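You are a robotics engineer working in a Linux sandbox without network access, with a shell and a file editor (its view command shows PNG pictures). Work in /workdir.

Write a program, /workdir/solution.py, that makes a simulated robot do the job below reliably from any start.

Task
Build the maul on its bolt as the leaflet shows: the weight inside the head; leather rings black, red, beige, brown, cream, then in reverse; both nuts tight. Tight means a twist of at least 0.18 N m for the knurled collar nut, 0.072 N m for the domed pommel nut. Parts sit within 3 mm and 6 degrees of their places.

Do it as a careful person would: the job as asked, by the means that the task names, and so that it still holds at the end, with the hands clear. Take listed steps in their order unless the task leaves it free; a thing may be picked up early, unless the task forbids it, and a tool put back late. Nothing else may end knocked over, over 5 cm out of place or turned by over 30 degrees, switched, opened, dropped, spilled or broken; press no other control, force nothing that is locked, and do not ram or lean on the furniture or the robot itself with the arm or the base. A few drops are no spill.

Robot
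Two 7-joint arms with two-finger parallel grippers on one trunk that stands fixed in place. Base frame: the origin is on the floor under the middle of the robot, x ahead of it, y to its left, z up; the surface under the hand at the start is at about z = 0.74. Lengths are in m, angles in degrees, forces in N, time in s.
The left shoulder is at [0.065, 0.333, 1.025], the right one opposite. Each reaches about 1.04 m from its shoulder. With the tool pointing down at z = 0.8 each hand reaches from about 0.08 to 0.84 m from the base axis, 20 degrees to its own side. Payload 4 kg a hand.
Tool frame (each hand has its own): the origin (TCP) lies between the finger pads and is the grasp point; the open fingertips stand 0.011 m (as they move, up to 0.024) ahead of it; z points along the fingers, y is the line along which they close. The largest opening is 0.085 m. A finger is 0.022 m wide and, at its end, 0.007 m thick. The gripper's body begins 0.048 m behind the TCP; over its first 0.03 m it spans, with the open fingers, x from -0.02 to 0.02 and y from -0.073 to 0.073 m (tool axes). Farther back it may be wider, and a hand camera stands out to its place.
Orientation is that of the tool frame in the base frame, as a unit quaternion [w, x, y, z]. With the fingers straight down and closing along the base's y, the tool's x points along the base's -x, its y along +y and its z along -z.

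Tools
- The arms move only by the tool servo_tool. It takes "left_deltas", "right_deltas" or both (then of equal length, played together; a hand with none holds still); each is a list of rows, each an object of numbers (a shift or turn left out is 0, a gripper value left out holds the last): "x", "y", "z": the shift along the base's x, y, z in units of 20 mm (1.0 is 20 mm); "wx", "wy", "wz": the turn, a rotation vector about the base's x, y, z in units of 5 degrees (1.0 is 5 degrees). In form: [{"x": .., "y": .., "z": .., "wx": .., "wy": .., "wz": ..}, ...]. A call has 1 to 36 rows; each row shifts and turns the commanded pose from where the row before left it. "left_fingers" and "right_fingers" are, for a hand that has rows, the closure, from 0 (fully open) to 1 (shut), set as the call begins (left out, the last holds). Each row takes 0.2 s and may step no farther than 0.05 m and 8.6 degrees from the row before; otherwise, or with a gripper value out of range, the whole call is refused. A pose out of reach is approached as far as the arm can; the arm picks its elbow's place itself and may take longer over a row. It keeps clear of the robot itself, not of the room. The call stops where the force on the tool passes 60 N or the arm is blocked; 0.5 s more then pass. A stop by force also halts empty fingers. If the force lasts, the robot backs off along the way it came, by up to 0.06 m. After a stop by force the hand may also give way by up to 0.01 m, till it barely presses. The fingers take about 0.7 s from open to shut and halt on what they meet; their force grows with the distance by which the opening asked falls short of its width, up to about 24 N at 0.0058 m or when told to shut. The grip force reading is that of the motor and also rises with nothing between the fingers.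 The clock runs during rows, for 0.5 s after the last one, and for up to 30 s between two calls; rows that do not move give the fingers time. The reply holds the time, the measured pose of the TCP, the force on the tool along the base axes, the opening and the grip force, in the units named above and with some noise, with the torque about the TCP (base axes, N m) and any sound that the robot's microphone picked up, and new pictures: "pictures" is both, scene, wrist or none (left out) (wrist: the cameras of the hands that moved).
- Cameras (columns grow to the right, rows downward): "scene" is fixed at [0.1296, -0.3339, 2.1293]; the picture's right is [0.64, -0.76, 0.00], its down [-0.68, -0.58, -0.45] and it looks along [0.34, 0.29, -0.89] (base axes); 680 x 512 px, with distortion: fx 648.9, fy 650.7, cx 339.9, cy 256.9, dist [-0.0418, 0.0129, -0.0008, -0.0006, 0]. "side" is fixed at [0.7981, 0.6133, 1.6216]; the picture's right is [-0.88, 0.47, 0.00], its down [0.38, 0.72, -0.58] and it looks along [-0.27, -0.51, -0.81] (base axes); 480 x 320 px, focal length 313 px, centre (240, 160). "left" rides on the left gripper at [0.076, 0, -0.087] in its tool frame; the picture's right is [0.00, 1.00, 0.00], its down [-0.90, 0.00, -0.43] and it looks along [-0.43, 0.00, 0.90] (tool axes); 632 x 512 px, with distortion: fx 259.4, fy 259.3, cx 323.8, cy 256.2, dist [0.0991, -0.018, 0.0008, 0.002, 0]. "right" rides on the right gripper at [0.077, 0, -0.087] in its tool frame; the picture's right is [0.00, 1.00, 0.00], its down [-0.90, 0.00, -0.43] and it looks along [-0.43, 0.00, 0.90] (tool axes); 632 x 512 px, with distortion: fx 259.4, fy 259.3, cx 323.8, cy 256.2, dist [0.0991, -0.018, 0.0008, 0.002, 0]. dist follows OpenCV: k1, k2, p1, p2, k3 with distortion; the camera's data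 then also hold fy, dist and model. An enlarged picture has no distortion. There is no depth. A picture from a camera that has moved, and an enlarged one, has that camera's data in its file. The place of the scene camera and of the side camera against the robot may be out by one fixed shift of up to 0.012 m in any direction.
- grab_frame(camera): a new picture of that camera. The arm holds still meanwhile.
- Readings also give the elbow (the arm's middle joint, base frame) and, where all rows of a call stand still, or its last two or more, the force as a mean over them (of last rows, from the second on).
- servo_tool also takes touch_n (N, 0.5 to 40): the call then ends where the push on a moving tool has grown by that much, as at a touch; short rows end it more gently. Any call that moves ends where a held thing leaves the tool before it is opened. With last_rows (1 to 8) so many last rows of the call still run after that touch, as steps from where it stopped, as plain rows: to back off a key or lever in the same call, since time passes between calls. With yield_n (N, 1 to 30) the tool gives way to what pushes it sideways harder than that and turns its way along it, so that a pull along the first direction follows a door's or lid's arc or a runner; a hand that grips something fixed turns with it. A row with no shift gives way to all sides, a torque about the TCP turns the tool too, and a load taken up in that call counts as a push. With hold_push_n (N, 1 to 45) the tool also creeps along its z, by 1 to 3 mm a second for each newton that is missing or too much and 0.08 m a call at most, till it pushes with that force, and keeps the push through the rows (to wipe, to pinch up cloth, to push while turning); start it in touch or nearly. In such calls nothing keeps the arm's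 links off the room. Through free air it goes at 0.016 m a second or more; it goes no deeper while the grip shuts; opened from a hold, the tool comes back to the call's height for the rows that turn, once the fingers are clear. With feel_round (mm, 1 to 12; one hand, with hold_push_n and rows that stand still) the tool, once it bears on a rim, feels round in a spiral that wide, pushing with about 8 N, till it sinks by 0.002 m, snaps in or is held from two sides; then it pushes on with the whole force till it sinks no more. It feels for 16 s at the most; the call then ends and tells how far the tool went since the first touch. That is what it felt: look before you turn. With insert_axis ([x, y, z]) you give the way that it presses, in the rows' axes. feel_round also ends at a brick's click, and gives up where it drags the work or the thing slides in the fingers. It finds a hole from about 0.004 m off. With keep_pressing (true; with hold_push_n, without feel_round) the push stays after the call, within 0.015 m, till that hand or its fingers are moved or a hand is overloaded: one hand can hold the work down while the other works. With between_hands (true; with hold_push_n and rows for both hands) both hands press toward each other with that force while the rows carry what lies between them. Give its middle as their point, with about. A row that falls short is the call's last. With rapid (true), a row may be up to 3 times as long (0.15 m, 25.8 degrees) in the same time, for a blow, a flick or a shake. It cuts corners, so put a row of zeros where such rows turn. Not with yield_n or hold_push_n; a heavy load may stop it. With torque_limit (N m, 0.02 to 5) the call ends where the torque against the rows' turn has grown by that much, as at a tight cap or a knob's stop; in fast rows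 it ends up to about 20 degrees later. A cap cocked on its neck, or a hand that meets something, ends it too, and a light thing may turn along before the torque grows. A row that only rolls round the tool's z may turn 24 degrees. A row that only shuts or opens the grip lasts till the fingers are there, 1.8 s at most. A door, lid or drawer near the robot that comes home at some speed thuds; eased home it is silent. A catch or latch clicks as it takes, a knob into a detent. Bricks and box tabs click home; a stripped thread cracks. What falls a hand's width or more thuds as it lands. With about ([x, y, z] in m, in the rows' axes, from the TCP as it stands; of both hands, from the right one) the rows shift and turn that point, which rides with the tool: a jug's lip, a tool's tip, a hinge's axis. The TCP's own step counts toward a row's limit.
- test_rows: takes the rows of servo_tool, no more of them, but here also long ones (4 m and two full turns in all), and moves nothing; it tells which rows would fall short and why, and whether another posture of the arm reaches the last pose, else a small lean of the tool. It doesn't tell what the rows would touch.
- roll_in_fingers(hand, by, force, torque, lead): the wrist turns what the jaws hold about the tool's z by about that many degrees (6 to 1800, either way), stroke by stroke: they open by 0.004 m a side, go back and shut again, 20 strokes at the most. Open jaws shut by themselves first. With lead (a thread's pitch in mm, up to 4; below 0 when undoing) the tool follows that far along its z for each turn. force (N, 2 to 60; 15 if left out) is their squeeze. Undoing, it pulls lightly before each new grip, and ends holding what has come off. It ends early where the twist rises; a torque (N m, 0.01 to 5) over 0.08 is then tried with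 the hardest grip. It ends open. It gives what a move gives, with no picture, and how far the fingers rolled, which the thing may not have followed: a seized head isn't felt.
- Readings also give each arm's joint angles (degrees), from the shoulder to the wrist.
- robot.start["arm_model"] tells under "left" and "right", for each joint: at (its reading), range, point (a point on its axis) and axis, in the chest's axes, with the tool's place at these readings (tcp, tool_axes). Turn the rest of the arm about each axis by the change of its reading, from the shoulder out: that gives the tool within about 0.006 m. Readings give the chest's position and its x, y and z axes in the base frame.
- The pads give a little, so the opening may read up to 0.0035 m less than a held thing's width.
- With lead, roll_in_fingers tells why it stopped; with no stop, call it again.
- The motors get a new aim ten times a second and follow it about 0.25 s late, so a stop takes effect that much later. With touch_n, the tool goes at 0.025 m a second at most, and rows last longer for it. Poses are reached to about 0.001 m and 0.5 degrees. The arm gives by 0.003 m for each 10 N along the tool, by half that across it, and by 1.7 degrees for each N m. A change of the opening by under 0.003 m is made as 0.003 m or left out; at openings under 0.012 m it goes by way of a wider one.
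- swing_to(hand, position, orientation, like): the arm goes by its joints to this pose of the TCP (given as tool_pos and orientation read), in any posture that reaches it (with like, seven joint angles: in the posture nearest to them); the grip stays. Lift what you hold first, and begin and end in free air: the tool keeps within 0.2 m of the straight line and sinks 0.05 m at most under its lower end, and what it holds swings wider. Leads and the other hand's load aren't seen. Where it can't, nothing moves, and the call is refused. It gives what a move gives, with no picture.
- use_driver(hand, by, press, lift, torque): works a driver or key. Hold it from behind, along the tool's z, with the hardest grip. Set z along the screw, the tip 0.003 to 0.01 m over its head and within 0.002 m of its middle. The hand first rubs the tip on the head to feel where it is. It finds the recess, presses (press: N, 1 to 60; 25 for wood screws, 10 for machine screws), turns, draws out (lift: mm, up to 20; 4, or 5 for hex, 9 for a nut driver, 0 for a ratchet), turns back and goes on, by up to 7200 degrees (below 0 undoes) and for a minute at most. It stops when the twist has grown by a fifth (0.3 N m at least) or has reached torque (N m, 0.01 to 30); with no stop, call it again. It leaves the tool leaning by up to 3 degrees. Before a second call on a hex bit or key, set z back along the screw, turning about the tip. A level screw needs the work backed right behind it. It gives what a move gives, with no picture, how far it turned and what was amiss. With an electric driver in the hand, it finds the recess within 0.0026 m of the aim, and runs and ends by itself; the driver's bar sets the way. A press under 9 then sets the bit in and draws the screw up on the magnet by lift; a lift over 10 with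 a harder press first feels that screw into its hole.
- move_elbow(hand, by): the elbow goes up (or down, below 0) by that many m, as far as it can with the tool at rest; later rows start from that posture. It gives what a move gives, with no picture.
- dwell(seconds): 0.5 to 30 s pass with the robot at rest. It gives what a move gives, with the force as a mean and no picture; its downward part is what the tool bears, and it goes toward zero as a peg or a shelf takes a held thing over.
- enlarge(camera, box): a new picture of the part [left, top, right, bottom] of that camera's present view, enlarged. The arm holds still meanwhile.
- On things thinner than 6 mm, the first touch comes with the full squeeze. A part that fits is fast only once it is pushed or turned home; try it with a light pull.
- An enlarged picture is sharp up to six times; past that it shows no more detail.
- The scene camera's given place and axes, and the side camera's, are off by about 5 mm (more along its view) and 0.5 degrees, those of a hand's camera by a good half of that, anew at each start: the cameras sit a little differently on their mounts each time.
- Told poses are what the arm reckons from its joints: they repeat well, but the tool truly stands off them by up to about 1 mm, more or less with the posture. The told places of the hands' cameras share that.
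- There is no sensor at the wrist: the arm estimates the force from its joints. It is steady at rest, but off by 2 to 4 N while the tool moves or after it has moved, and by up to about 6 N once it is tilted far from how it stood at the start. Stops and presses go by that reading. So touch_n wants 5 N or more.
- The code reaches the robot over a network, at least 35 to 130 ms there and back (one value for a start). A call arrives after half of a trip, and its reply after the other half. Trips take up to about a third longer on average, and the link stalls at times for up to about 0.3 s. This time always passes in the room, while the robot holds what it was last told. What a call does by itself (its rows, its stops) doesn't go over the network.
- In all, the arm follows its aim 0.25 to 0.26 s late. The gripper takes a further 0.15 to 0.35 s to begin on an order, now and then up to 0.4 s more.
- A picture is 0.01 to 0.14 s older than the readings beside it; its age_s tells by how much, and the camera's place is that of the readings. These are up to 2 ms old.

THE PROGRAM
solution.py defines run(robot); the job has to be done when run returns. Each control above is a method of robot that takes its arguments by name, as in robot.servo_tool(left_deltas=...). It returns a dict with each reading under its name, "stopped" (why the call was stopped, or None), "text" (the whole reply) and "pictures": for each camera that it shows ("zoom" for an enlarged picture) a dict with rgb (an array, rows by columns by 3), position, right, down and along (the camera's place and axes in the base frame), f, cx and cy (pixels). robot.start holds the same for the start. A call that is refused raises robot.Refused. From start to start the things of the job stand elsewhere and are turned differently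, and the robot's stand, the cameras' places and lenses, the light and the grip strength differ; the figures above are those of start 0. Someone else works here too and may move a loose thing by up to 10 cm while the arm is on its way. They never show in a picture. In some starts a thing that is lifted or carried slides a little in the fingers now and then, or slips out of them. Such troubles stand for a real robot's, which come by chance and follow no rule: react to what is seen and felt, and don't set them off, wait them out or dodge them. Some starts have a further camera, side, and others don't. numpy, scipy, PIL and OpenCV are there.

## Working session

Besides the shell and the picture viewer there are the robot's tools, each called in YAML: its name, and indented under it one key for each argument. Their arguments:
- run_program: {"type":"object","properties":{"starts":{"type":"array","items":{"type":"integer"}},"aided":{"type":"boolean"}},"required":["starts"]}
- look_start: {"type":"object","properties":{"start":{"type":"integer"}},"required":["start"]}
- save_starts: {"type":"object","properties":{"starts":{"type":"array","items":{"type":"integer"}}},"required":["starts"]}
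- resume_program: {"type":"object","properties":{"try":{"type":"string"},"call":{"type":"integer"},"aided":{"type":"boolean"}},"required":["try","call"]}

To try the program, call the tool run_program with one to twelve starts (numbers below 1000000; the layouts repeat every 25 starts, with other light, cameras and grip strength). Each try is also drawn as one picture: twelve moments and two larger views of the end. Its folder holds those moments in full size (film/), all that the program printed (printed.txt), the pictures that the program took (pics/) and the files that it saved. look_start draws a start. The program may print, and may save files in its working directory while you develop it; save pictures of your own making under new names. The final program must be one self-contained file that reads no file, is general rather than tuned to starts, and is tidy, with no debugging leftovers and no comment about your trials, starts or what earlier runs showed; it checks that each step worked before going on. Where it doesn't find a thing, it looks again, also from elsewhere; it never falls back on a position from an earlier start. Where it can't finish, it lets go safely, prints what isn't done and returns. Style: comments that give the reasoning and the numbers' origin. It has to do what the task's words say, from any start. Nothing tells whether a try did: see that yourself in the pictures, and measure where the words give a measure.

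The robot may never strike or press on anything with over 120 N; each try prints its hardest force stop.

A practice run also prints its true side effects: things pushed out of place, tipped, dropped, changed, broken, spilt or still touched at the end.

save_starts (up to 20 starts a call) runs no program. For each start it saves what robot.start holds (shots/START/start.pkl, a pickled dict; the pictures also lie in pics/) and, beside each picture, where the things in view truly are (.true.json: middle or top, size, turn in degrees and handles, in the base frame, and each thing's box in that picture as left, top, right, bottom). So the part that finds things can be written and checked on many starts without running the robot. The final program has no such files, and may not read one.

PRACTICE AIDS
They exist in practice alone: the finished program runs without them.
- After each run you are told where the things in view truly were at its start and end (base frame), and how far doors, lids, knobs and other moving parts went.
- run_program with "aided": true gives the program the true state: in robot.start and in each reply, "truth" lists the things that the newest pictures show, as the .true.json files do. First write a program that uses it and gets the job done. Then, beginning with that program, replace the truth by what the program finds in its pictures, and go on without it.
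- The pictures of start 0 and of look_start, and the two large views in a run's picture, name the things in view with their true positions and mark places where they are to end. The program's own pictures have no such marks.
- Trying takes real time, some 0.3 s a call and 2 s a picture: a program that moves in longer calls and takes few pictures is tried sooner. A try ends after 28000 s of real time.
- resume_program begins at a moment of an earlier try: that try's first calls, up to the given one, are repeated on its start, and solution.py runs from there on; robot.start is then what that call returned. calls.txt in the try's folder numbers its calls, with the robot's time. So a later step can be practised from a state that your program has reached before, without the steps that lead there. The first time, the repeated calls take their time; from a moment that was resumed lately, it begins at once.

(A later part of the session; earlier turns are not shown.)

```bash
cd /workdir; sed -n 1,340p dev/src/70_job.py
```

```text
# --------------------------------------------------------------------------- the job

TWIST = 0.27            # N m at which a stroke on a nut stops: 1.5 times what the collar needs
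SEATED = 4 * MM         # a picture gives a height to 1 or 2 mm; a part that hangs is 5 mm up or more


def seat_heights():
    """The height of each part's middle in the finished maul, in the leaflet's order."""
    top, seats = BOLT_HEAD, []
    for kind in ORDER:
        seats.append(top + kind.height / 2)
        top += 0 if kind is WEIGHT else kind.height     # the head goes round the weight
    return seats


class Job:
    def __init__(self, robot):
        self.robot = robot
        self.left, self.right = self.arms = [Arm(robot, "left"), Arm(robot, "right")]
        self.bench = Bench()
        self.tips = {}          # the bolt's tip as each hand reckons it; they differ by up to 2 mm
        self.tall = {}          # where head and weight stand while they are loose
        self.wide = None        # the newest wide picture
        self.step = 0           # how many parts are on
        self.hint = None        # where the part in hand was last, should it get lost
        self.failed = []        # grasps that did not work on the present part
        self.threading = None   # the arm that has brought the present part over the bolt
        self.bolt_checked = False   # whether the bolt has been found anew since a part last came to it
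        self.thread_left = 0.0  # how far the present nut has yet to run down, by the count of its turns
        self.tight = False      # whether it has been tightened
        self.new_top = None     # the way that the end faces which is to be the top of a nut laid on its side

    @property
    def kind(self):
        return ORDER[self.step]

    @property
    def seat(self):
        return seat_heights()[self.step]

    # ---- looking about

    def park(self, arm):
        """Takes an arm to its own side of the table, out of the other's way."""
        y = 0.0 if self.bench.bolt is None else self.bench.bolt[1]
        pose = Pose(np.array([0.40, y + arm.chain.side * 0.34, CRUISE]), leaning(0, 12))
        if np.linalg.norm(arm.aim.position - pose.position) > 0.01 or arm.aim.angle_to(pose) > 2:
            arm.travel(pose)

    def take(self, arm):
        self.park(self.right if arm is self.left else self.left)
        return arm

    def arm_for(self, point):
        return self.left if point[1] > self.bench.bolt[1] else self.right

    def look_at(self, arm, point, short=0.09):
        """Brings the camera over a place, a little short of it, and renews the map there."""
        bearing = arm.bearing(point)
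        distance = max(apart(point, arm.chain.shoulder) - short, 0.33)      # nearer, the elbow won't fold
        for back, lean in itertools.product((0, 0.06, 0.12, 0.2), (25, 35, 12) if distance > 0.37 else (12,)):
            place = arm.chain.shoulder + (distance - back) * heading(bearing)
            pose = Pose(at_height(place, CRUISE), leaning(bearing, lean))
            if arm.reaches(pose):
                arm.travel(pose)
                break
        if arm.width < FULL_OPEN - 2 * MM:
            arm.let_go(FULL_OPEN)
        self.wide = arm.look()
        self.bench.update(self.wide)

    def calibrate(self, arm):
        """Measures the camera's offset, at a place where the fingertips have bare table behind them."""
        tips = np.array([[0, side * 0.046, fingertip(FULL_OPEN)] for side in (1, -1)])
        results = []
        for shift in ([0, 0, 0], [0.05, 0.04, 0], [-0.04, -0.05, 0], [0.1, 0, 0]):
            arm.travel(Pose(np.array([0.56, arm.chain.side * 0.28, CRUISE]) + shift, leaning(0, 28)))
            arm.jaws(FULL_OPEN)
            offset, score = camera_offset(arm.zoom(arm.pose.to_base(tips), 0.016), arm.pose)
            note("calib", arm.hand, offset * 1000, score)  #D
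            results.append((score, offset))
            results.sort(key=lambda result: -result[0])
            if len(results) > 1 and results[1][0] > 0.4 and np.linalg.norm(results[0][1] - results[1][1]) < 0.7 * MM:
                break
        score, arm.offset = results[0]
        if score < 0.3:
            raise Unfinished(f"the {arm.hand} camera does not show its fingertips")

    def survey(self):
        """Calibrates the cameras, maps the table and finds the bolt."""
        for arm in self.arms:
            self.park(arm)
        for arm in self.arms:
            self.calibrate(arm)
            self.bench.update(arm.look())
            self.park(arm)
            self.bench.update(arm.look())
        for place in (None, (0.65, 0.0), (0.5, 0.0), (0.8, 0.0)):
            if place:
                self.look_at(self.take(self.left), at_height(place, MAT))
            if (jig := self.bench.find_jig()) is not None:
                break
        else:
            raise Unfinished("the jig with the bolt is nowhere to be seen")
        # The wall stands where the table ends on the right, abreast of the jig.
        row = self.bench.cells(jig)[0] - int(0.1 / CELL)
        beyond = self.bench.fixed[row] & (self.bench.points[row, :, 1] < jig[1] - 0.3)
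        self.right.wall = self.bench.points[row, beyond, 1].max(initial=-1.0)
        note("jig", jig, "wall", self.right.wall)  #D
        self.bench.place_jig(jig)
        for arm in (self.right, self.left):
            self.locate_bolt(self.take(arm), jig)
        self.bench.place_jig(self.tips[self.left])

    def locate_bolt(self, arm, near):
        """Finds the bolt's tip from places just over it. Only a bright disc at the tip's
        height seems to be in the same place from all of them."""
        self.look_at(arm, near, short=0.035)
        self.bench.place_jig(near)
        bearing = arm.bearing(near)
        ahead, aside = heading(bearing), heading(bearing + 90)
        guess, found = at_height(near, BOLT_TIP), []
        for back, shift in ((0.04, 0.035), (0.04, -0.035), (0.02, 0), (0.06, 0), (0.02, 0.02), (0.02, -0.02)):
            pose = Pose(guess + 0.04 * UP - back * ahead + shift * aside, leaning(bearing, 35))
            (arm.go if arm.aim.position[2] < CRUISE - MM else arm.travel)(pose)
            fit = fit_bolt_tip(arm.zoom(guess, 0.03), guess, 0.02)
            note("tip", fit.centre * 1000, fit.score)  #D
            if fit.score > 0.5:
                for other in found:
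                    if apart(other, fit.centre) < 1.5 * MM:
                        self.tips[arm] = (other + fit.centre) / 2
                        return
                found.append(fit.centre)
        raise Unfinished("the bolt's tip is not to be seen in the jig")

    # ---- finding a part

    def identify(self, arm, kind, spot):
        """The pose of the part at a spot, if it is of this kind."""
        view = arm.zoom(spot, max(kind.radius, kind.height / 2) + 0.025)
        floors, colour = self.bench.floors(spot, kind), self.bench.colour_at(spot, kind)
        fit = fit_loose_part(view, kind, spot, floors)
        note("identify", kind.name, fit.centre * 1000, fit.tilt, fit.score, true(kind, fit.centre), "colour", colour * 100)  #D
        # On its side a part has little but its outline, 0.4 of which other things can match too.
        # So more is asked then, except of a glossy part, whose own outline is faint.
        if fit.score < (0.52 if fit.tilt > LYING and not kind.mirror else 0.45):
            return None
        # The rings all have one hole and nearly one size, so a part must also beat its rivals.
        for rival in dict.fromkeys(ORDER[self.step:-1]):
            if rival is not kind and rival.colour_cost(colour) < 10 and abs(rival.diameter - kind.diameter) < 6 * MM:
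                lead = fit.score - fit_loose_part(view, rival, spot, floors, fit.axis).score
                if lead < 0.025 * (kind.colour_cost(colour) - rival.colour_cost(colour)):
                    note("  rather", rival.name, lead, colour)  #D
                    return None
        return fit

    def places_to_look(self, kind, refused):
        """Where the part was last, then what the map suggests, then all over the table."""
        visited = []

        def suggestions(count):
            for _ in range(count):
                if spots := away_from(self.bench.sightings(kind, self.hint), refused + visited):
                    visited.append(spots[0])
                    yield spots[0]

        if self.hint is not None:
            yield self.hint
        yield from suggestions(4)
        # A look covers some 0.19 m all round; these places, counted from the bolt, cover the table.
        for x, y in ((0.17, 0.17), (-0.05, 0.3), (-0.25, 0.12), (0.17, 0.45),
                     (-0.25, 0.45), (0.0, 0.1), (0.35, 0.4), (0.0, 0.55)):
            for side in (1, -1):
                yield self.bench.bolt + [x, side * y, 0]
                yield from suggestions(1)

    def find(self, kind, passed_over=()):
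        """Finds a loose part of this kind in fresh pictures. Returns the arm over it and its pose."""
        for short in (0.09, 0.03):      # a second round sees everything from elsewhere
            refused = list(passed_over)
            for place in self.places_to_look(kind, refused):
                arm = self.take(self.arm_for(place))
                self.look_at(arm, place, short)
                likeliest = away_from(self.bench.sightings(kind, self.hint), refused)[:3]
                in_view = [spot for spot in likeliest
                           if apart(spot, self.wide.eye) < 0.19 and self.bench.fresh[self.bench.cells(spot)]]
                for spot in in_view[:2]:
                    if (fit := self.identify(arm, kind, spot)) is not None:
                        if kind in (HEAD, WEIGHT):
                            self.tall[kind] = fit
                        return arm, fit
                    refused.append(spot)
        raise Unfinished(f"no {kind.name} is to be found")

    def terrain(self, kind=None, fit=None, with_bolt=True):
        """The obstacles, leaving out the part that is to be taken."""
        things = self.bench.thing & ~self.bench.within(self.bench.bolt, 0.045)
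        if fit is not None:
            things &= ~self.bench.hidden_by(self.wide, kind.body(fit.centre, fit.axis))
            things = opened(things, disc(2.9 * MM))     # its blurred rim
        posts = []
        for other, place in self.tall.items():
            if other is not kind:
                body = other.body(place.centre, place.axis)
                posts.append((place.centre, max(apart(p, place.centre) for p in body), body[:, 2].max()))
        if with_bolt:
            posts += [(self.bench.bolt, 0.036, BOLT_HEAD), (self.bench.bolt, 0.010, BOLT_TIP + 5 * MM)]
            posts += [(self.bench.bolt, done.radius + 2 * MM, z + done.height / 2)
                      for done, z in zip(ORDER[:self.step], seat_heights())]
        return Terrain(self.bench, things, posts)

    # ---- taking a part and setting it down

    def tops(self, fit):
        """The directions that may count as up when the present part is taken."""
        if fit.tilt > UPTURNED:
            return [-fit.axis]
        if fit.tilt < LYING or self.kind.dome:
            return [fit.axis]
        return [end for end in (fit.axis, -fit.axis) if self.new_top is None or end @ self.new_top >= 0]

    def plan_grasp(self, arm, fit, stay=False):
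        def extra_cost(pose):
            again = sum(apart(pose.position, old.position) < 0.03 and pose.angle_to(old) < 20 for old in self.failed)
            return 1.5 * again + (2 if stay and pose.angle_to(arm.aim) > 10 else 0)

        holds = holds_for(self.kind, self.seat, LYING <= fit.tilt <= UPTURNED)
        if fit.tilt > UPTURNED:     # from less lean, laying it on its side would take the camera to the table
            holds = [(cost + 3 * (hold.lean != 50), hold) for cost, hold in holds]
        return choose_pose(arm, holds, fit.centre, self.tops(fit), self.terrain(self.kind, fit), extra_cost)

    def find_and_plan(self, kind):
        """A part of this kind that one of the hands can get at, and the grasp for it."""
        passed_over = []
        while True:
            try:
                arm, fit = self.find(kind, passed_over)
            except Unfinished:
                if passed_over:
                    raise Unfinished(f"the {kind.name} lies where no hand gets at it") from None
                raise
            for hand in (arm, self.right if arm is self.left else self.left):
                if plan := self.plan_grasp(hand, fit):
                    return self.take(hand), fit, plan
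            passed_over.append(along_ray(self.wide.eye, fit.centre, MAT))

    def viewpoint(self, arm, fit, slant, like):
        """A free pose, as like another as may be, whose camera looks down on the present part
        from 0.21 m at a slant. The fingers then stay over 70 mm above it."""
        sight = 0.21 * leaning(0, slant)[:, 2]
        holds = [(0, Hold(self.kind, arm.mount.position + sight @ leaning(0, lean), lean))
                 for lean in (50, 38, 25) if lean < slant + 35]
        terrain = self.terrain(self.kind, fit)
        plan = choose_pose(arm, holds, fit.centre, [UP], terrain, lambda pose: pose.angle_to(like) / 15)
        if plan is None:
            raise Setback(f"there is no room for a close look at the {self.kind.name}")
        return plan[0]

    def look_closely(self, arm, fit, hover):
        """The present part's exact pose, from aslant and then from where the hand hovers over it.
        The two lines of sight cross at its height, and so tell what it lies on."""
        kind, sightings = self.kind, [fit]
        if hover.axes[2, 0] < -0.1:     # a camera on the hand's lower side is too near to see all of the part
            hover = self.viewpoint(arm, fit, 6, Pose(hover.position, leaning(arm.bearing(fit.centre), 38)))
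        for pose in (self.viewpoint(arm, fit, 28, hover), hover):
            arm.shift_to(pose)
            view = arm.zoom(kind.body(fit.centre, fit.axis), 0.016)
            seen = refit_loose_part(view, kind, sightings[-1])
            note("closer", seen.centre * 1000, seen.tilt, seen.score, true(kind, seen.centre))  #D
            if seen.score < 0.38:
                raise Setback(f"the {kind.name} is no longer where it was")
            sightings.append(seen)
        foot = crossing(*sightings[1:])[2] - kind.low_point(seen.tilt)
        floor = min([TABLE, MAT] + self.bench.floors(seen.centre, kind), key=lambda z: abs(z - foot))
        note("  foot", foot * 1000, floor * 1000)  #D
        settled = fit_loose_part(view, kind, seen.centre, [floor if abs(floor - foot) < 4 * MM else foot], seen.axis)
        # A millimetre's error in one line of sight moves the crossing by four, so the picture may overrule it.
        return settled if settled.score > seen.score - 0.15 else seen

    def pick(self):
        """Takes the present part up and looks at how it sits. Returns the arm if that will do
        for the bolt; else the part is set down so that it can be taken better."""
        kind = self.kind
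        arm, fit, (pose, hold) = self.find_and_plan(kind)
        self.hint = fit.centre
        arm.jaws(kind.diameter + SPARE)
        fit = self.look_closely(arm, fit, pose.moved(0.055 * UP))
        note("final", fit.centre * 1000, fit.tilt, fit.score, true(kind, fit.centre))  #D
        if not (plan := self.plan_grasp(arm, fit, stay=True)):
            raise Setback(f"there is no room round the {kind.name}")
        pose, hold = plan
        note("grasp", arm.hand, "az", wrapped(azimuth_of(pose.axes[:, 1]) + 90 - arm.bearing(fit.centre)), "lean", hold.lean, "roll", pose.axes[2, 1], "overhang", hold.overhang() * 1000)  #D
        self.failed.append(pose)
        arm.shift_to(pose.moved(0.045 * UP), speed=0.06)
        free = arm.go(arm.aim.moved(-0.045 * UP), speed=0.025, touch_n=9)
        if not free and arm.pose.position[2] > pose.position[2] + 1.5 * MM:
            raise Setback(f"the fingers met something beside the {kind.name}")
        arm.grip(hold)
        self.tall.pop(kind, None)
        arm.go(arm.aim.moved(0.05 * UP), speed=0.06)
        self.failed.pop()
        self.new_top = None
        if fit.tilt > UPTURNED:
            self.set_down(arm, on_side=True)
            return None
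        view = arm.zoom(arm.pose.to_base(kind.body(hold.middle, hold.frame[:, 2])), 0.008)
        seen, score = measure_hold(view, arm.pose, hold, 4)
        note("in hand", (seen.middle - hold.middle) @ hold.frame * 1000, seen.lean, score, "w", arm.width, true(kind, arm.pose.to_base(seen.middle)))  #D
        if score > 0.4:
            arm.load = seen
            # A dome hides its tilt, so it is sure to sit straight only if it was taken standing.
            if seen.clears_bolt(self.seat) and not (kind.dome and fit.tilt > 0):
                return arm
        self.set_down(arm)
        return None

    def set_down(self, arm, on_side=False):
        """Puts the part in hand on a free, level spot: upright, or on its side. One hold can
        tip a part by a quarter turn at most, so turning it over goes by way of its side."""
        hold, bench = arm.load, self.bench
        room = ndimage.distance_transform_edt(~(bench.thing | bench.fixed | bench.jig)) * CELL
        level = cv2.dilate(bench.floor, disc(0.04)) == cv2.erode(bench.floor, disc(0.04))
        handy = at_height(bench.bolt + [-0.1, arm.chain.side * 0.15, 0], MAT)
        merit = np.where(level, np.minimum(room, 0.075), 0) - 0.1 * np.linalg.norm(bench.points - handy, axis=2)
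        lift = (hold.kind.radius if on_side else hold.kind.height / 2) + max(hold.overhang(on_side) + MM, 0.5 * MM)
        terrain = self.terrain()
        for cell in peaks(merit, 20, 0.0)[:8]:
            centre = at_height(bench.points[cell], bench.floor[cell] + lift)
            # Lying across the arm, the part can be taken from either end.
            tops = [heading(arm.bearing(centre) + turn) for turn in (90, -90, 65, -65)] if on_side else [UP]
            if plan := choose_pose(arm, [(0, hold)], centre + MM * UP, tops, terrain):
                break
        else:
            raise Setback(f"there is no room to set the {hold.kind.name} down")
        note("set down at", centre, "lean", hold.lean, "side", on_side)  #D
        arm.travel(plan[0].moved(0.03 * UP))
        self.hint, self.new_top = centre, -plan[0].axes @ hold.frame[:, 2] if on_side else None
        arm.go(plan[0].moved(-1.5 * MM * UP), speed=0.02, touch_n=7)
```

```bash
cd /workdir; sed -n 341,660p dev/src/70_job.py; cat dev/src/90_debug.py
```

```text
        arm.let_go(hold.kind.diameter + SPARE)
        arm.go(arm.aim.moved(0.05 * UP), speed=0.08)

    # ---- at the bolt

    def azimuths_at_bolt(self, arm, hold):
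        """The sides from which the hand can work at the bolt, and between which it can swing
        round it: the widest unbroken span within 51 degrees of the way from the shoulder."""
        bearing, centre = arm.bearing(self.tips[arm]), at_height(self.tips[arm], self.seat + 5 * MM)
        terrain = self.terrain(hold.kind, with_bolt=False)

        def is_free(turn):
            poses = [hold.pose(centre, bearing + part) for part in np.linspace(0, turn, abs(turn) // 17 + 1)]
            return terrain.crowding(poses[-1], hold.kind.diameter) is not None and arm.reaches(*poses)

        spans = [list(turns) for free, turns in itertools.groupby(range(-51, 52, 17), is_free) if free]
        span = max(spans, key=len, default=[])
        if len(span) < (3 if hold.kind in THREADS else 1):
            raise Setback("the hand has no room at the bolt")
        return bearing + np.array(span)

    def bolt_azimuth(self, arm, hold):
        """The handiest of those sides that leaves, for a nut, room for a first stroke."""
        azimuths = self.azimuths_at_bolt(arm, hold)[2 if hold.kind in THREADS else 0:]
        return min(azimuths, key=lambda azimuth: abs(azimuth - arm.bearing(self.tips[arm])))

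    def sight_tip(self, arm, azimuth):
        """Measures the held part and the bolt's tip in one picture, so that the errors of camera
        and arm cancel. Returns the tip's place, or None if it doesn't show where it was.

        For that picture the part is held beside the tip, on the side away from the camera.
        """
        hold, kind, tip = arm.load, arm.load.kind, self.tips[arm]
        away = np.sign((hold.middle - arm.mount.position) @ hold.frame[:, 0]) * heading(azimuth)
        over = tip + (kind.height / 2 + 12 * MM) * UP
        poses = [hold.pose(over + (kind.radius + gap) * away, azimuth) for gap in (9 * MM, 18 * MM)]
        if self.threading:
            self.withdraw(arm)
        else:
            arm.travel(poses[0])
        for pose in poses:
            arm.go(pose, speed=0.06)
            self.hint = at_height(tip, MAT)
            view = arm.zoom(np.vstack([arm.pose.to_base(kind.body(hold.middle, hold.frame[:, 2])), tip]), 0.012)
            seen, score = measure_hold(view, arm.pose, hold, 3)
            end = refit_bolt_tip(view, tip)
            if end.score < 0.45:
                end = refit_bolt_tip(view, fit_bolt_tip(view, tip, 0.012).centre)
            note("line up", (seen.middle - hold.middle) @ hold.frame * 1000, seen.lean, score, "tip", (end.centre - tip) * 1000, end.score)  #D
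            if score < 0.25 or not seen.clears_bolt(self.seat):
                raise Setback(f"the {kind.name} has shifted in the fingers")
            arm.load = seen
            if end.score >= 0.45:
                return end.centre
        return None

    def line_up(self, arm, azimuth):
        """Brings the held part's hole over the bolt's tip, 3 mm above it."""
        if (tip := self.sight_tip(arm, azimuth)) is not None:
            self.tips[arm] = tip
        elif not self.bolt_checked:
            self.set_down(arm)
            self.find_bolt_again(arm)
            raise Setback("the bolt's tip did not show where it had been")
        # A bolt that has just been found with the hand empty is known well enough for the hole's chamfer.
        self.threading, self.bolt_checked = arm, False
        hold, over = arm.load, self.tips[arm] + arm.load.kind.height / 2 * UP
        arm.go(*(hold.pose(over + gap * UP, azimuth) for gap in (12 * MM, 3 * MM)), speed=0.05)

    def find_bolt_again(self, arm):
        self.look_at(arm, self.bench.bolt, short=0.035)
        jig = self.bench.find_jig()
        for hand in (self.right, self.left):
            self.locate_bolt(self.take(hand), self.bench.bolt if jig is None else jig)
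        self.bench.place_jig(self.tips[self.left])
        self.bolt_checked = True

    def carry_to_height(self, arm, z, speed, force=9):
        """Raises or lowers the held part's middle. Returns how far off a touch stopped it, if one did."""
        free = arm.go(arm.aim.moved((z - arm.pose.to_base(arm.load.middle)[2]) * UP), speed=speed, touch_n=force)
        return 0 if free else abs(arm.pose.to_base(arm.load.middle)[2] - z)

    def withdraw(self, arm):
        """Draws the held part off the bolt. The jig stands loose, so a part that sticks is left on."""
        kind = arm.load.kind
        if self.carry_to_height(arm, BOLT_TIP + kind.height / 2 + 12 * MM, 0.025, 12) > 8 * MM:
            arm.let_go(kind.diameter + SPARE)
            raise Setback(f"the {kind.name} sticks on the bolt")
        self.threading = None

    def thread(self, arm):
        """Slides the held part down the bolt as far as it goes without turning."""
        kind, half = arm.load.kind, arm.load.kind.height / 2
        azimuth = self.bolt_azimuth(arm, arm.load)
        for _ in range(4):
            self.line_up(arm, azimuth)
            if kind in THREADS:     # a little past where the thread begins, so that it is felt
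                goal = self.seat + THREADS[kind][1] - MM
            else:
                goal = self.seat + max(arm.load.overhang() + MM, 0.7 * MM)
            # Slowly where the hole meets an edge: the tip, the shoulder and, for the head, the weight.
            edges = [BOLT_TIP, SHOULDER] + [BOLT_HEAD + PLATE.height + WEIGHT.height] * (kind is HEAD)
            legs = [(z + half + dz, speed, 9) for z in edges for dz, speed in ((3 * MM, 0.025), (-5 * MM, 0.008))][1:]
            last = (goal, 0.008, 6) if kind in THREADS else (goal, 0.025, 9)
            for z, speed, force in [leg for leg in legs if leg[0] > goal + 2 * MM] + [last]:
                short = self.carry_to_height(arm, z, speed, force)
                note("  lowered", z * 1000, "short", short * 1000, "F", arm.reply[arm.hand + "_wrist_force"], true(kind, arm.pose.to_base(arm.load.middle)))  #D
                if short > 1.5 * MM:
                    break
            if z + short < goal + (3.5 if kind in THREADS else 2) * MM:
                return
        raise Setback(f"the {kind.name} does not go down the bolt")

    def height_on_bolt(self, arm):
        """How high the present part is on the bolt, or None if it isn't seen on it from three sides."""
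        kind, tip = self.kind, self.tips[arm]
        heights = self.seat + np.arange(-2, 30, 2) * MM
        for turn in (0, 35, -35):
            # From 0.1 m beside the bolt, a height shows as a shift. At 0.845 the fingers pass over any part.
            azimuth = arm.bearing(tip) + turn
            pose = Pose(at_height(tip, max(self.seat + 0.045, 0.845)) - 0.1 * heading(azimuth), leaning(azimuth, 35))
            if turn == 0 and apart(arm.aim.position, tip) < 0.03 and pose.angle_to(arm.aim) < 25:
                arm.go(arm.aim.at_height(pose.position[2]), pose, speed=0.1)
            else:
                arm.travel(pose)
            view = arm.zoom(np.array([at_height(tip, z) for z in heights[[0, -1]]]), kind.radius + 0.012)
            fit = best_fit(view, part_edges(view, kind, ANY_EDGE), [Fit(at_height(tip, z), UP) for z in heights],
                           [0.7 * MM, 0.7 * MM, 1.5 * MM], 1, 0.8 * MM)
            note("on bolt", (fit.centre - at_height(tip, self.seat)) * 1000, fit.score, true(kind, fit.centre))  #D
            if fit.score > 0.33:
                return fit.centre[2]
        return None

    def take_on_bolt(self, arm, height):
        """Grips the present part where it sits on the bolt. Returns the hand's azimuth."""
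        kind = self.kind
        hold = hold_on_bolt(kind, self.seat)
        azimuth = self.bolt_azimuth(arm, hold)
        pose = hold.pose(at_height(self.tips[arm], height), azimuth)
        arm.jaws(kind.diameter + SPARE)
        arm.travel(pose.moved(0.02 * UP))
        arm.go(pose, speed=0.025, touch_n=9)
        arm.grip(hold)
        return azimuth

    # ---- the nuts

    def stroke(self, arm, pivot, degrees, drop=0.0, rate=42, **options):
        """Swings the hand round the bolt; below 0 is clockwise, which screws a nut down."""
        start, shares = arm.aim, np.linspace(0, 1, int(abs(degrees) / (0.19 * rate)) + 2)[1:]
        return arm.go(*(start.turned(pivot, degrees * share).moved(-drop * share * UP) for share in shares),
                      turn_rate=rate, **options)

    def regrip(self, arm, azimuth, run_up=0):
        """Swings the open hand back round the nut and grips it again."""
        centre = at_height(self.tips[arm], self.seat + max(self.thread_left, 0))
        hold, now = hold_on_bolt(self.kind, self.seat), azimuth_of(arm.aim.axes[:, 2])
        arm.go(hold.pose(centre, now))
        self.stroke(arm, centre, wrapped(azimuth - now) + run_up)
        if run_up:
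            arm.go(hold.pose(centre, azimuth))
        arm.grip(hold, rows=2)

    def turn_nut(self, arm, degrees, rate, limit):
        """One stroke on the held nut, following it down its thread, and the fingers open.
        Returns the angle turned, and whether the twist stopped it."""
        pitch, before, centre = THREADS[self.kind][0], arm.pose, arm.pose.to_base(arm.load.middle)
        drop = np.clip(centre[2] - self.seat, 0, pitch * degrees / 360)
        free = self.stroke(arm, centre, -degrees, drop, rate, torque_limit=limit)
        turned = before.angle_to(arm.pose)
        self.thread_left -= pitch * turned / 360
        if not free: note("stroke z", centre[2] * 1000, "left", self.thread_left * 1000, (THREADS[self.kind][1] - self.thread_left) / pitch * 360, turned, free, rate)  #D
        arm.let_go(self.kind.diameter + SPARE)
        return turned, not free

    def screw(self, arm, azimuth):
        """Screws the held nut down until it is tight.

        The bolt stands too far out of the collar for the wrist's roll, and an upright hand
        doesn't reach the top of a far bolt. So the whole hand swings round it, stroke by stroke.
        """
        kind, pitch = self.kind, THREADS[self.kind][0]
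        low, high = self.azimuths_at_bolt(arm, hold_on_bolt(kind, self.seat))[[0, -1]]
        # A quick stroke has only a guard against jamming: the joints' friction reads as up to 0.5 N m.
        while self.thread_left > MM and self.turn_nut(arm, azimuth - low, 42, 0.8)[0] > 8:
            azimuth = high
            self.regrip(arm, azimuth)
        # That friction can also stop a slow stroke on a loose nut, though seldom at once; and on a
        # tight nut a stroke may run on, with the pads slipping. So no single stop is trusted. They are
        # tallied, and the further the count of turns is past the seat, the fewer of them it takes.
        felt, places = 0, itertools.cycle((17, 34, 51))
        while felt < np.interp(self.thread_left / pitch, (-2, -1 / 6, 0), (0, 6, 18)):
            if arm.load is None:
                # The twist reads true only once the joints move the stroke's way: hence a run-up.
                azimuth = max(high - next(places), low + 11)
                self.regrip(arm, azimuth, run_up=6)
            turned, stopped = self.turn_nut(arm, min(azimuth - low, 30), 10, TWIST)
            felt = felt + (2 if turned < 8 else 1) if stopped else max(felt - 1, 0)
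        if kind is COLLAR:
            # Its 0.18 N m is too near the reading's error to trust the stops alone, so a last stroke goes
            # on with the pads slipping. They drag at 0.2 N m, and at twice that as they ride over a ridge
            # of the knurl; the stroke is long enough for the bolt's 6 degrees of play and for a ridge.
            azimuth = min(high, low + 45)
            self.regrip(arm, azimuth)
            self.turn_nut(arm, azimuth - low, 20, 0.8)
        self.tight = True

    # ---- step by step

    def clear_hands(self):
        """After a setback: nothing in the fingers, and both hands up."""
        for arm in self.arms:
            if arm.load and arm is self.threading:
                kind, height = arm.load.kind, arm.pose.to_base(arm.load.middle)[2]
                if kind in THREADS and height < self.seat + THREADS[kind][1] + 2 * MM:
                    arm.let_go(kind.diameter + SPARE)       # it is on its thread
                else:
                    self.withdraw(arm)
            if arm.load:
                self.set_down(arm)
            if arm.aim.position[2] < CRUISE - MM:
                arm.let_go(max(arm.width, (self.kind.diameter if self.step < len(ORDER) else 0) + SPARE))
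                arm.rise()

    def put_on(self):
        """Brings the present part from the table onto the bolt; a nut is given its first stroke."""
        self.threading = None
        if (arm := self.pick()) is None:
            return
        if self.kind in THREADS:
            self.thread_left, self.tight = THREADS[self.kind][1], False
            self.thread(arm)
            self.turn_nut(arm, 34, 42, 0.8)
        else:
            self.thread(arm)
            arm.let_go(self.kind.diameter + SPARE)

    def advance(self):
        """Looks where the present part is and takes it a stage further. Returns whether it is in its place."""
        kind, arm = self.kind, self.threading
        height = None if arm is None else self.height_on_bolt(self.take(arm))
        if height is None:
            self.put_on()
        elif kind in THREADS and height < self.seat + self.thread_left - 1.5 * SEATED:
            # It has fallen past its thread, so it is the wrong way up; its two ends look alike.
            self.take_on_bolt(arm, height)
            self.withdraw(arm)
            self.set_down(arm, on_side=True)
        elif kind in THREADS and not (self.tight and height < self.seat + SEATED):
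            self.thread_left, self.tight = max(self.thread_left, height - self.seat - SEATED), False
            azimuth = self.take_on_bolt(arm, height)
            checkpoint(self, "screw", arm.hand, azimuth)  #D
            self.screw(arm, azimuth)
        elif height > self.seat + SEATED:
            self.take_on_bolt(arm, height)
            self.carry_to_height(arm, self.seat, 0.008, 12)
            arm.let_go(kind.diameter + SPARE)
        else:
            return True
        return False

    def mount(self):
        """Puts the next part on."""
        self.hint = self.tall[self.kind].centre if self.kind in self.tall else None
        self.failed, self.threading, self.new_top = [], None, None
        troubled = False
        for _ in range(20):
            try:
                if troubled:
                    self.clear_hands()
                    troubled = False
                if self.advance():
                    return
            except Setback as setback:
                print(f"Trying again: {setback}.")
                troubled = True
        raise Unfinished(f"the {self.kind.name} would not go on")

    def stand_back(self):
        """Leaves nothing in the fingers and takes both hands clear, as far as that can be done."""
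        for _ in range(3):
            try:
                self.clear_hands()
                for arm in self.arms:
                    self.park(arm)
                return
            except (Setback, self.robot.Refused) as trouble:
                print(f"While standing back: {trouble}.")
        for arm in self.arms:
            if arm.load:        # no place was found for it, so it goes onto whatever is under the hand
                kind, arm.load = arm.load.kind, None
                arm.go(arm.aim.at_height(TABLE), speed=0.025, touch_n=7)
                arm.jaws(kind.diameter + SPARE)
                arm.go(arm.aim.at_least(CRUISE))

    def build(self):
        self.survey()
        for kind in (HEAD, WEIGHT):     # the map has no heights, and these two stand in the hand's way
            self.find(kind)
        self.assemble()  #D
  #D
    def assemble(self):  #D
        while self.step < len(ORDER):
            note("=====", self.step, ORDER[self.step].name, self.left.reply["t"], self.right.reply["t"])  #D
            checkpoint(self, "step")  #D
            self.mount()
            self.step += 1


def run(robot):
    job = Job(robot)
    try:
        job.build()
        print("The maul is built and both nuts are tight.")
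    except (Unfinished, Setback, robot.Refused) as trouble:
        print(f"Stopped: {trouble}. Not done: {', '.join(kind.name for kind in ORDER[job.step:])}.")
    job.stand_back()


TRUTH = []
def keep_truth(reply):
    if reply.get("truth"): TRUTH[:] = reply["truth"]
def true(kind, centre):
    key = dict(plate="plate", weight="weight", head="nylon", nut=kind.name.split()[0], washer="washer", ring=kind.name.split()[0])[kind.name.split()[-1]]
    things = [t for t in TRUTH if key in t["name"].split()]
    if not things: return ""
    t = min(things, key=lambda t: np.linalg.norm(np.array(t["centre"]) - centre))
    e = (centre - t["centre"]) * 1000
    return "{err %.1f %.1f %.1f tilt %s yaw %s}" % (*e, t.get("tilt", 0), t.get("yaw"))
def note(*items):
    def f(x):
        if isinstance(x, (float, np.floating)): return "%.3g" % x if abs(x) < 10 else "%.1f" % x
        if isinstance(x, (np.ndarray, list)): return "[" + " ".join("%.3f" % v if np.abs(x).max() < 1.2 and np.abs(x).max() > 0.7 and len(x) == 3 and x[2] > 0.7 else "%.1f" % v for v in x) + "]"
        return str(x)
    with open("log.txt", "a") as out: _print(*map(f, items), file=out)
import builtins
_print = builtins.print
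def print(text):
    note(text)
    if not text.startswith("Trying"): _print(text[:150])

import pickle, io, zlib
KINDS = {k.name: k for k in ORDER}
class _P(pickle.Pickler):
    def persistent_id(self, o):
        if isinstance(o, Kind): return ("kind", o.name)
        if o is self.robot: return ("robot",)
        if isinstance(o, type) and o.__name__ in ("Job","Arm","Bench","Chain","View","Pose","Fit","Hold"): return ("class", o.__name__)
class _U(pickle.Unpickler):
    def persistent_load(self, p):
        return KINDS[p[1]] if p[0] == "kind" else self.robot if p[0] == "robot" else globals()[p[1]]
def checkpoint(job, tag, *extra):
    t = max(a.reply["t"] for a in job.arms)
    for a in job.arms: a.reply = {k: v for k, v in a.reply.items() if k != "pictures"}
    b = job.bench; keep = b.points, b.colour, b.slant
    b.points, b.colour, b.slant = None, b.colour.astype(np.float16), b.slant.astype(np.float16)
    wide = job.wide.rgb; job.wide.rgb = None
    f = io.BytesIO(); p = _P(f); p.robot = job.robot; p.dump((job, extra))
    b.points, b.colour, b.slant = keep; job.wide.rgb = wide
    open(f"ck_{job.step:02d}_{tag}.bin", "wb").write(zlib.compress(f.getvalue(), 1))
    note("checkpoint", job.step, tag, "t", t)
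def restore(robot, blob):
    u = _U(io.BytesIO(zlib.decompress(blob))); u.robot = robot
    job, extra = u.load()
    b = job.bench; b.points = Bench().points; b.colour = b.colour.astype(float); b.slant = b.slant.astype(float)
    return job, extra
```

```bash
cd /workdir; ls runs | tail -5; ls runs/050*; for d in runs/050*/*2477* runs/050*/*6215*; do echo $d; ls $d | head -20; ls $d/pics | wc -l; done; cat dev/build.sh dev/lib.py dev/ck.py dev/res.sh dev/sum.sh dev/x2.py dev/x7.py
```

```text
050_start5813
050_start6215
050_start7021
050_start8322
050_start9114
runs/050_start10503:
calls.txt
film
film.png
pics
printed.txt
solution.py

runs/050_start11019:
calls.txt
film
film.png
pics
printed.txt
solution.py

runs/050_start12349:
calls.txt
film
film.png
pics
printed.txt
solution.py

runs/050_start1300:
calls.txt
film
film.png
pics
printed.txt
solution.py

runs/050_start2477:
calls.txt
film
film.png
pics
printed.txt
solution.py

runs/050_start3708:
calls.txt
film
film.png
pics
printed.txt
solution.py

runs/050_start4511:
calls.txt
film
film.png
pics
printed.txt
solution.py

runs/050_start5813:
calls.txt
film
film.png
pics
printed.txt
solution.py

runs/050_start6215:
calls.txt
film
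film.png
pics
printed.txt
solution.py

runs/050_start7021:
calls.txt
film
film.png
pics
printed.txt
solution.py

runs/050_start8322:
calls.txt
film
film.png
pics
printed.txt
solution.py

runs/050_start9114:
calls.txt
film
film.png
pics
printed.txt
solution.py
runs/050*/*2477*
0
runs/050*/*6215*
0
#!/bin/bash
# build.sh [final] : solution.py from src/
cd /workdir/dev
if [ "$1" = final ]; then cat src/[0-8]*.py | grep -v '#D$' > ../solution.py; else cat src/[0-9]*.py $1 > ../solution.py; fi
python3 -m py_compile ../solution.py && wc -l ../solution.py
import glob,json
exec(''.join(open(f).read() for f in sorted(glob.glob('/workdir/dev/src/[0-8]*.py'))),globals())
def note(*a): pass
def pic(f):
    from PIL import Image
    d=json.load(open(f[:-4]+'.json')); d['rgb']=np.array(Image.open(f).convert('RGB')); return d
from lib import *
import pickle,io,zlib
exec(open('/workdir/dev/src/90_debug.py').read().split('import pickle')[1].split('\n',1)[1])
def note(*a): pass
def load(run,step,tag='step'):
    return restore(None,open(f'/workdir/runs/{run}/ck_{step:02d}_{tag}.bin','rb').read())[0]
def mapimg(b,sc=1.6):
    c=b.colour; g=np.exp(c[...,0])*90; im=np.dstack([g*np.exp(c[...,1]-.15),g,g*np.exp(c[...,2]-.1)]).clip(0,255).astype(np.uint8)
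    im[b.slant>=90]=0
    im2=im.copy(); im2[b.thing]=(255,0,255); im2[b.fixed]=(80,80,80)
    x=slice(80,420); y=slice(120,780)
    return cv2.resize(np.vstack([im[x,y][::-1,::-1],im2[x,y][::-1,::-1]]),None,fx=sc,fy=sc,interpolation=cv2.INTER_NEAREST)
#!/bin/bash
# res.sh RUN STEP [tail] : build for resuming at a step; prints the call number
cd /workdir/dev
n=$(printf %02d $2)
(echo; echo "CK='/workdir/runs/$1/ck_${n}_step.bin'"; cat ${3:-x2.py}) > /tmp/tail.py
./build.sh /tmp/tail.py
t=$(grep "^checkpoint $2 step" ../runs/$1/log.txt | awk '{print $NF}')
awk -v t=$t '$2<=t+0.05{c=$0} END{print "call", c}' ../runs/$1/calls.txt
#!/bin/bash
# sum.sh RUNPREFIX : setbacks and nut strokes of each try
cd /workdir/runs
for d in $(ls -d $1_start* | sort -t t -k3 -n); do echo "--- $d $(tail -1 $d/log.txt | cut -c1-110)"; grep -E "Trying|While|=====|TEXT|^set down|Stopped" $d/log.txt | awk '/=====/{st=$2; next} /^set down/{$0="set down side "$NF} {sub("Trying again: ",""); c[st": "$0]++; if(c[st": "$0]==1) o[++n]=st": "$0} END{for(i=1;i<=n;i++) printf "   %s\n", c[o[i]]"x "o[i]}' | cut -c1-130; grep -E "^stroke|===== (5|4|16) " $d/log.txt | awk '/=====/{printf "| "; next} {printf "%s/%s ", int($6), int($7)} END{print ""}' | cut -c1-300; done

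def run(robot):
    job, extra = restore(robot, open(CK, "rb").read())
    try:
        job.assemble()
    except Unfinished as e: print(str(e))

def run(robot):
    job, extra = restore(robot, open(CK, "rb").read())
    job.thread_left = 0; job.tight = False
    for a in job.arms: a.read(robot.start); a.aim = a.pose
    try:
        job.mount()
    except Unfinished as e: print(str(e))ls: cannot access 'runs/050*/*2477*': No such file or directory
ls: cannot access 'runs/050*/*2477*/pics': No such file or directory
ls: cannot access 'runs/050*/*6215*': No such file or directory
ls: cannot access 'runs/050*/*6215*/pics': No such file or directory
```

```bash
cd /workdir/runs; cat 050_start6215/printed.txt; cat 050_start6215/calls.txt | cut -c1-150 | sed -n 60,140p; ls 050_start6215/pics | grep png | tr '\n' ' '
```

```text
Trying again: the fingers shut to 0.0 mm on the steel weight.
Stopped: the steel weight lies where no hand gets at it. Not done: steel weight, nylon head, brass plate, collar nut, black ring, red ring, beige ring, brown ring, cream ring, cream ring, brown ring, beige ring, red ring, black ring, butt washer, pommel nut.
60 84.8 s enlarge
61 86.4 s servo_tool
62 88.8 s servo_tool
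63 90.9 s servo_tool
64 92.6 s servo_tool
65 92.7 s enlarge
66 95.3 s servo_tool
67 97.8 s swing_to
68 99.1 s servo_tool
69 99.9 s servo_tool
70 100.0 s enlarge
71 101.9 s servo_tool
72 103.7 s servo_tool
73 108.9 s servo_tool
74 110.6 s servo_tool
75 114.2 s servo_tool
76 115.4 s servo_tool
77 117.7 s servo_tool
78 117.8 s enlarge
79 120.4 s servo_tool
80 122.9 s swing_to
81 124.4 s servo_tool
82 124.5 s grab_frame
83 124.8 s enlarge
84 127.6 s servo_tool
85 129.9 s swing_to
86 132.1 s servo_tool
87 132.3 s enlarge
88 133.7 s servo_tool
89 133.8 s enlarge
90 136.1 s servo_tool
91 142.3 s swing_to
92 144.5 s servo_tool
93 146.9 s servo_tool
94 148.8 s servo_tool
95 150.2 s servo_tool
96 152.3 s servo_tool
97 158.5 s swing_to
98 160.1 s servo_tool
99 160.2 s grab_frame
100 160.6 s enlarge
101 163.2 s swing_to
102 163.4 s grab_frame
103 163.7 s enlarge
104 167.4 s swing_to
105 169.6 s swing_to
106 169.7 s grab_frame
107 170.2 s enlarge
108 172.9 s swing_to
109 173.0 s grab_frame
110 173.3 s enlarge
111 176.3 s swing_to
112 179.1 s swing_to
113 179.2 s grab_frame
114 182.0 s swing_to
115 182.1 s grab_frame
116 184.4 s swing_to
117 184.5 s grab_frame
118 184.9 s enlarge
119 190.4 s swing_to
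120 192.6 s swing_to
121 192.8 s grab_frame
122 193.1 s enlarge
123 196.3 s swing_to
124 196.4 s grab_frame
125 199.6 s swing_to
126 202.9 s swing_to
127 203.1 s grab_frame
128 206.3 s swing_to
129 206.4 s grab_frame
130 208.3 s swing_to
131 208.4 s grab_frame
132 208.7 s enlarge
133 211.6 s swing_to
134 213.8 s swing_to
135 213.9 s grab_frame
136 216.3 s swing_to
137 219.0 s swing_to
138 219.1 s grab_frame
139 219.4 s enlarge
140 220.4 s enlarge
000_left.png 000_right.png 000_scene.png 000_side.png 001_left.png 002_right.png 009_zoom.png 013_zoom.png 014_left.png 016_left.png 020_zoom.png 023_zoom.png 024_right.png 026_right.png 030_right.png 034_zoom.png 036_zoom.png 041_left.png 045_zoom.png 047_zoom.png 051_left.png 052_zoom.png 056_right.png 057_zoom.png 061_left.png 062_zoom.png 064_left.png 065_zoom.png 071_zoom.png 073_zoom.png 079_zoom.png 085_zoom.png 096_zoom.png 1000_left.png 1001_zoom.png 1004_right.png 1007_left.png 1009_left.png 1010_zoom.png 1013_right.png 1015_right.png 101_left.png 102_zoom.png 107_zoom.png 109_zoom.png 122_left.png 123_zoom.png 125_left.png 126_zoom.png 130_right.png 131_zoom.png 133_right.png 134_zoom.png 138_left.png 140_left.png 142_left.png 143_zoom.png 147_right.png 148_zoom.png 150_right.png 154_left.png 156_left.png 158_left.png 159_zoom.png 163_right.png 166_left.png 167_zoom.png 168_zoom.png 170_left.png 174_right.png 176_right.png 179_left.png 180_zoom.png 183_left.png 184_zoom.png 187_right.png 188_zoom.png 189_zoom.png 193_left.png 195_left.png 198_right.png 199_zoom.png 203_left.png 205_left.png 206_zoom.png 209_right.png 213_left.png 215_left.png 217_left.png 220_right.png 224_left.png 225_zoom.png 226_zoom.png 228_left.png 231_right.png 233_right.png 237_left.png 238_zoom.png 240_left.png 243_right.png 244_zoom.png 245_zoom.png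 249_left.png 251_left.png 253_left.png 254_zoom.png 256_left.png 257_zoom.png 261_right.png 262_zoom.png 264_right.png 267_left.png 269_left.png 271_left.png 272_zoom.png 276_right.png 279_left.png 280_zoom.png 281_zoom.png 283_left.png 286_right.png 288_right.png 291_right.png 294_left.png 295_zoom.png 296_zoom.png 298_left.png 299_zoom.png 301_left.png 302_zoom.png 305_right.png 306_zoom.png 307_zoom.png 311_left.png 313_left.png 315_left.png 316_zoom.png 318_left.png 319_zoom.png 322_left.png 325_right.png 326_zoom.png 327_zoom.png 330_left.png 332_left.png 334_left.png 335_zoom.png 336_zoom.png 339_left.png 340_zoom.png 343_right.png 344_zoom.png 346_right.png 349_left.png 351_left.png 353_left.png 354_zoom.png 358_right.png 361_left.png 362_zoom.png 363_zoom.png 365_left.png 368_right.png 370_right.png 372_right.png 376_left.png 377_zoom.png 378_zoom.png 381_right.png 382_zoom.png 385_left.png 386_zoom.png 389_right.png 390_zoom.png 391_zoom.png 395_left.png 397_left.png 399_left.png 400_zoom.png 402_left.png 403_zoom.png 406_right.png 407_zoom.png 409_right.png 413_left.png 415_left.png 417_left.png 418_zoom.png 421_right.png 424_left.png 425_zoom.png 426_zoom.png 428_left.png 432_right.png 434_right.png 436_right.png 439_left.png 440_zoom.png 442_left.png 445_right.png 447_right.png 448_zoom.png 451_left.png 452_zoom.png 456_right.png 457_zoom.png 458_zoom.png 461_left.png 463_left.png 465_left.png 466_zoom.png 468_left.png 469_zoom.png 472_right.png 473_zoom.png 475_right.png 479_left.png 481_left.png 483_left.png 486_right.png 489_left.png 490_zoom.png 491_zoom.png 493_left.png 496_right.png 498_right.png 502_left.png 504_left.png 505_zoom.png 506_zoom.png 509_right.png 511_right.png 514_left.png 515_zoom.png 517_left.png 520_right.png 521_zoom.png 523_right.png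 526_right.png 527_zoom.png 530_left.png 532_left.png 533_zoom.png 536_right.png 539_left.png 540_zoom.png 541_zoom.png 543_left.png 544_zoom.png 547_right.png 551_left.png 553_left.png 556_right.png 559_left.png 562_right.png 563_zoom.png 564_zoom.png 567_left.png 568_zoom.png 569_zoom.png 571_left.png 572_zoom.png 574_left.png 576_left.png 580_right.png 581_zoom.png 583_right.png 586_left.png 587_zoom.png 588_zoom.png 590_left.png 591_zoom.png 593_left.png 594_zoom.png 597_right.png 598_zoom.png 601_left.png 602_zoom.png 603_zoom.png 605_left.png 609_right.png 610_zoom.png 613_left.png 616_right.png 617_zoom.png 618_zoom.png 621_left.png 623_left.png 625_left.png 626_zoom.png 627_zoom.png 629_left.png 630_zoom.png 632_left.png 635_right.png 639_left.png 641_left.png 644_right.png 645_zoom.png 647_right.png 650_left.png 651_zoom.png 652_zoom.png 654_left.png 657_right.png 659_right.png 662_left.png 664_left.png 665_zoom.png 666_zoom.png 669_right.png 672_right.png 675_left.png 676_zoom.png 678_left.png 681_right.png 682_zoom.png 685_left.png 686_zoom.png 689_right.png 690_zoom.png 691_zoom.png 694_left.png 696_left.png 699_right.png 700_zoom.png 704_left.png 705_zoom.png 707_left.png 708_zoom.png 711_right.png 714_left.png 716_left.png 718_left.png 721_right.png 724_left.png 725_zoom.png 726_zoom.png 728_left.png 731_right.png 733_right.png 736_left.png 739_left.png 740_zoom.png 741_zoom.png 744_right.png 746_right.png 748_right.png 749_zoom.png 752_left.png 753_zoom.png 756_right.png 757_zoom.png 758_zoom.png 761_left.png 763_left.png 765_left.png 766_zoom.png 768_left.png 769_zoom.png 772_right.png 773_zoom.png 776_right.png 779_left.png 781_left.png 783_left.png 784_zoom.png 787_right.png 790_left.png 791_zoom.png 793_left.png 796_right.png 798_right.png 800_right.png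 801_zoom.png 804_left.png 805_zoom.png 808_right.png 809_zoom.png 810_zoom.png 813_left.png 816_left.png 819_right.png 820_zoom.png 823_left.png 824_zoom.png 826_left.png 827_zoom.png 830_right.png 833_left.png 835_left.png 838_right.png 840_right.png 843_left.png 845_left.png 847_left.png 851_right.png 853_right.png 856_left.png 857_zoom.png 860_right.png 862_right.png 865_left.png 866_zoom.png 868_left.png 871_right.png 873_right.png 876_left.png 877_zoom.png 879_left.png 881_left.png 882_zoom.png 883_zoom.png 886_right.png 887_zoom.png 890_left.png 891_zoom.png 892_zoom.png 894_left.png 895_zoom.png 896_zoom.png 900_right.png 901_zoom.png 903_right.png 906_left.png 908_left.png 909_zoom.png 910_zoom.png 913_right.png 916_left.png 918_left.png 921_right.png 922_zoom.png 923_zoom.png 926_left.png 927_zoom.png 928_zoom.png 931_right.png 932_zoom.png 935_left.png 936_zoom.png 937_zoom.png 939_left.png 941_left.png 945_right.png 946_zoom.png 949_left.png 950_zoom.png 951_zoom.png 953_left.png 954_zoom.png 956_left.png 959_right.png 960_zoom.png 963_left.png 964_zoom.png 966_left.png 969_right.png 971_right.png 974_left.png 976_left.png 977_zoom.png 980_right.png 983_left.png 986_right.png 990_left.png 993_right.png 996_left.png 998_left.png 
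```

View /workdir/runs/050_start6215/film.png

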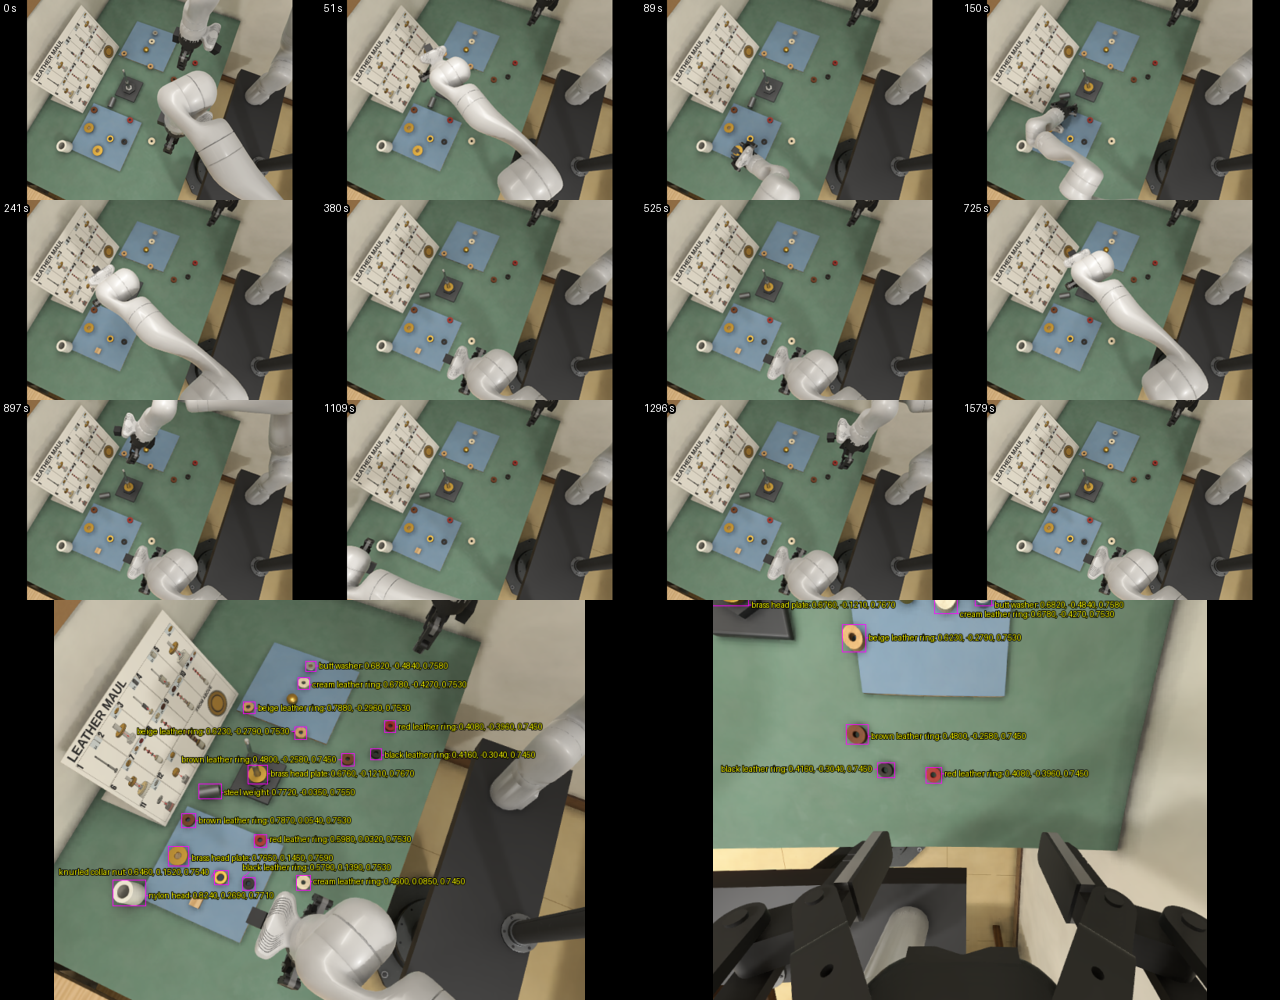

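```bash
cd /workdir; cp -r dev/src dev/src_050; dev/build.sh
```

```text
1786 ../solution.py
```

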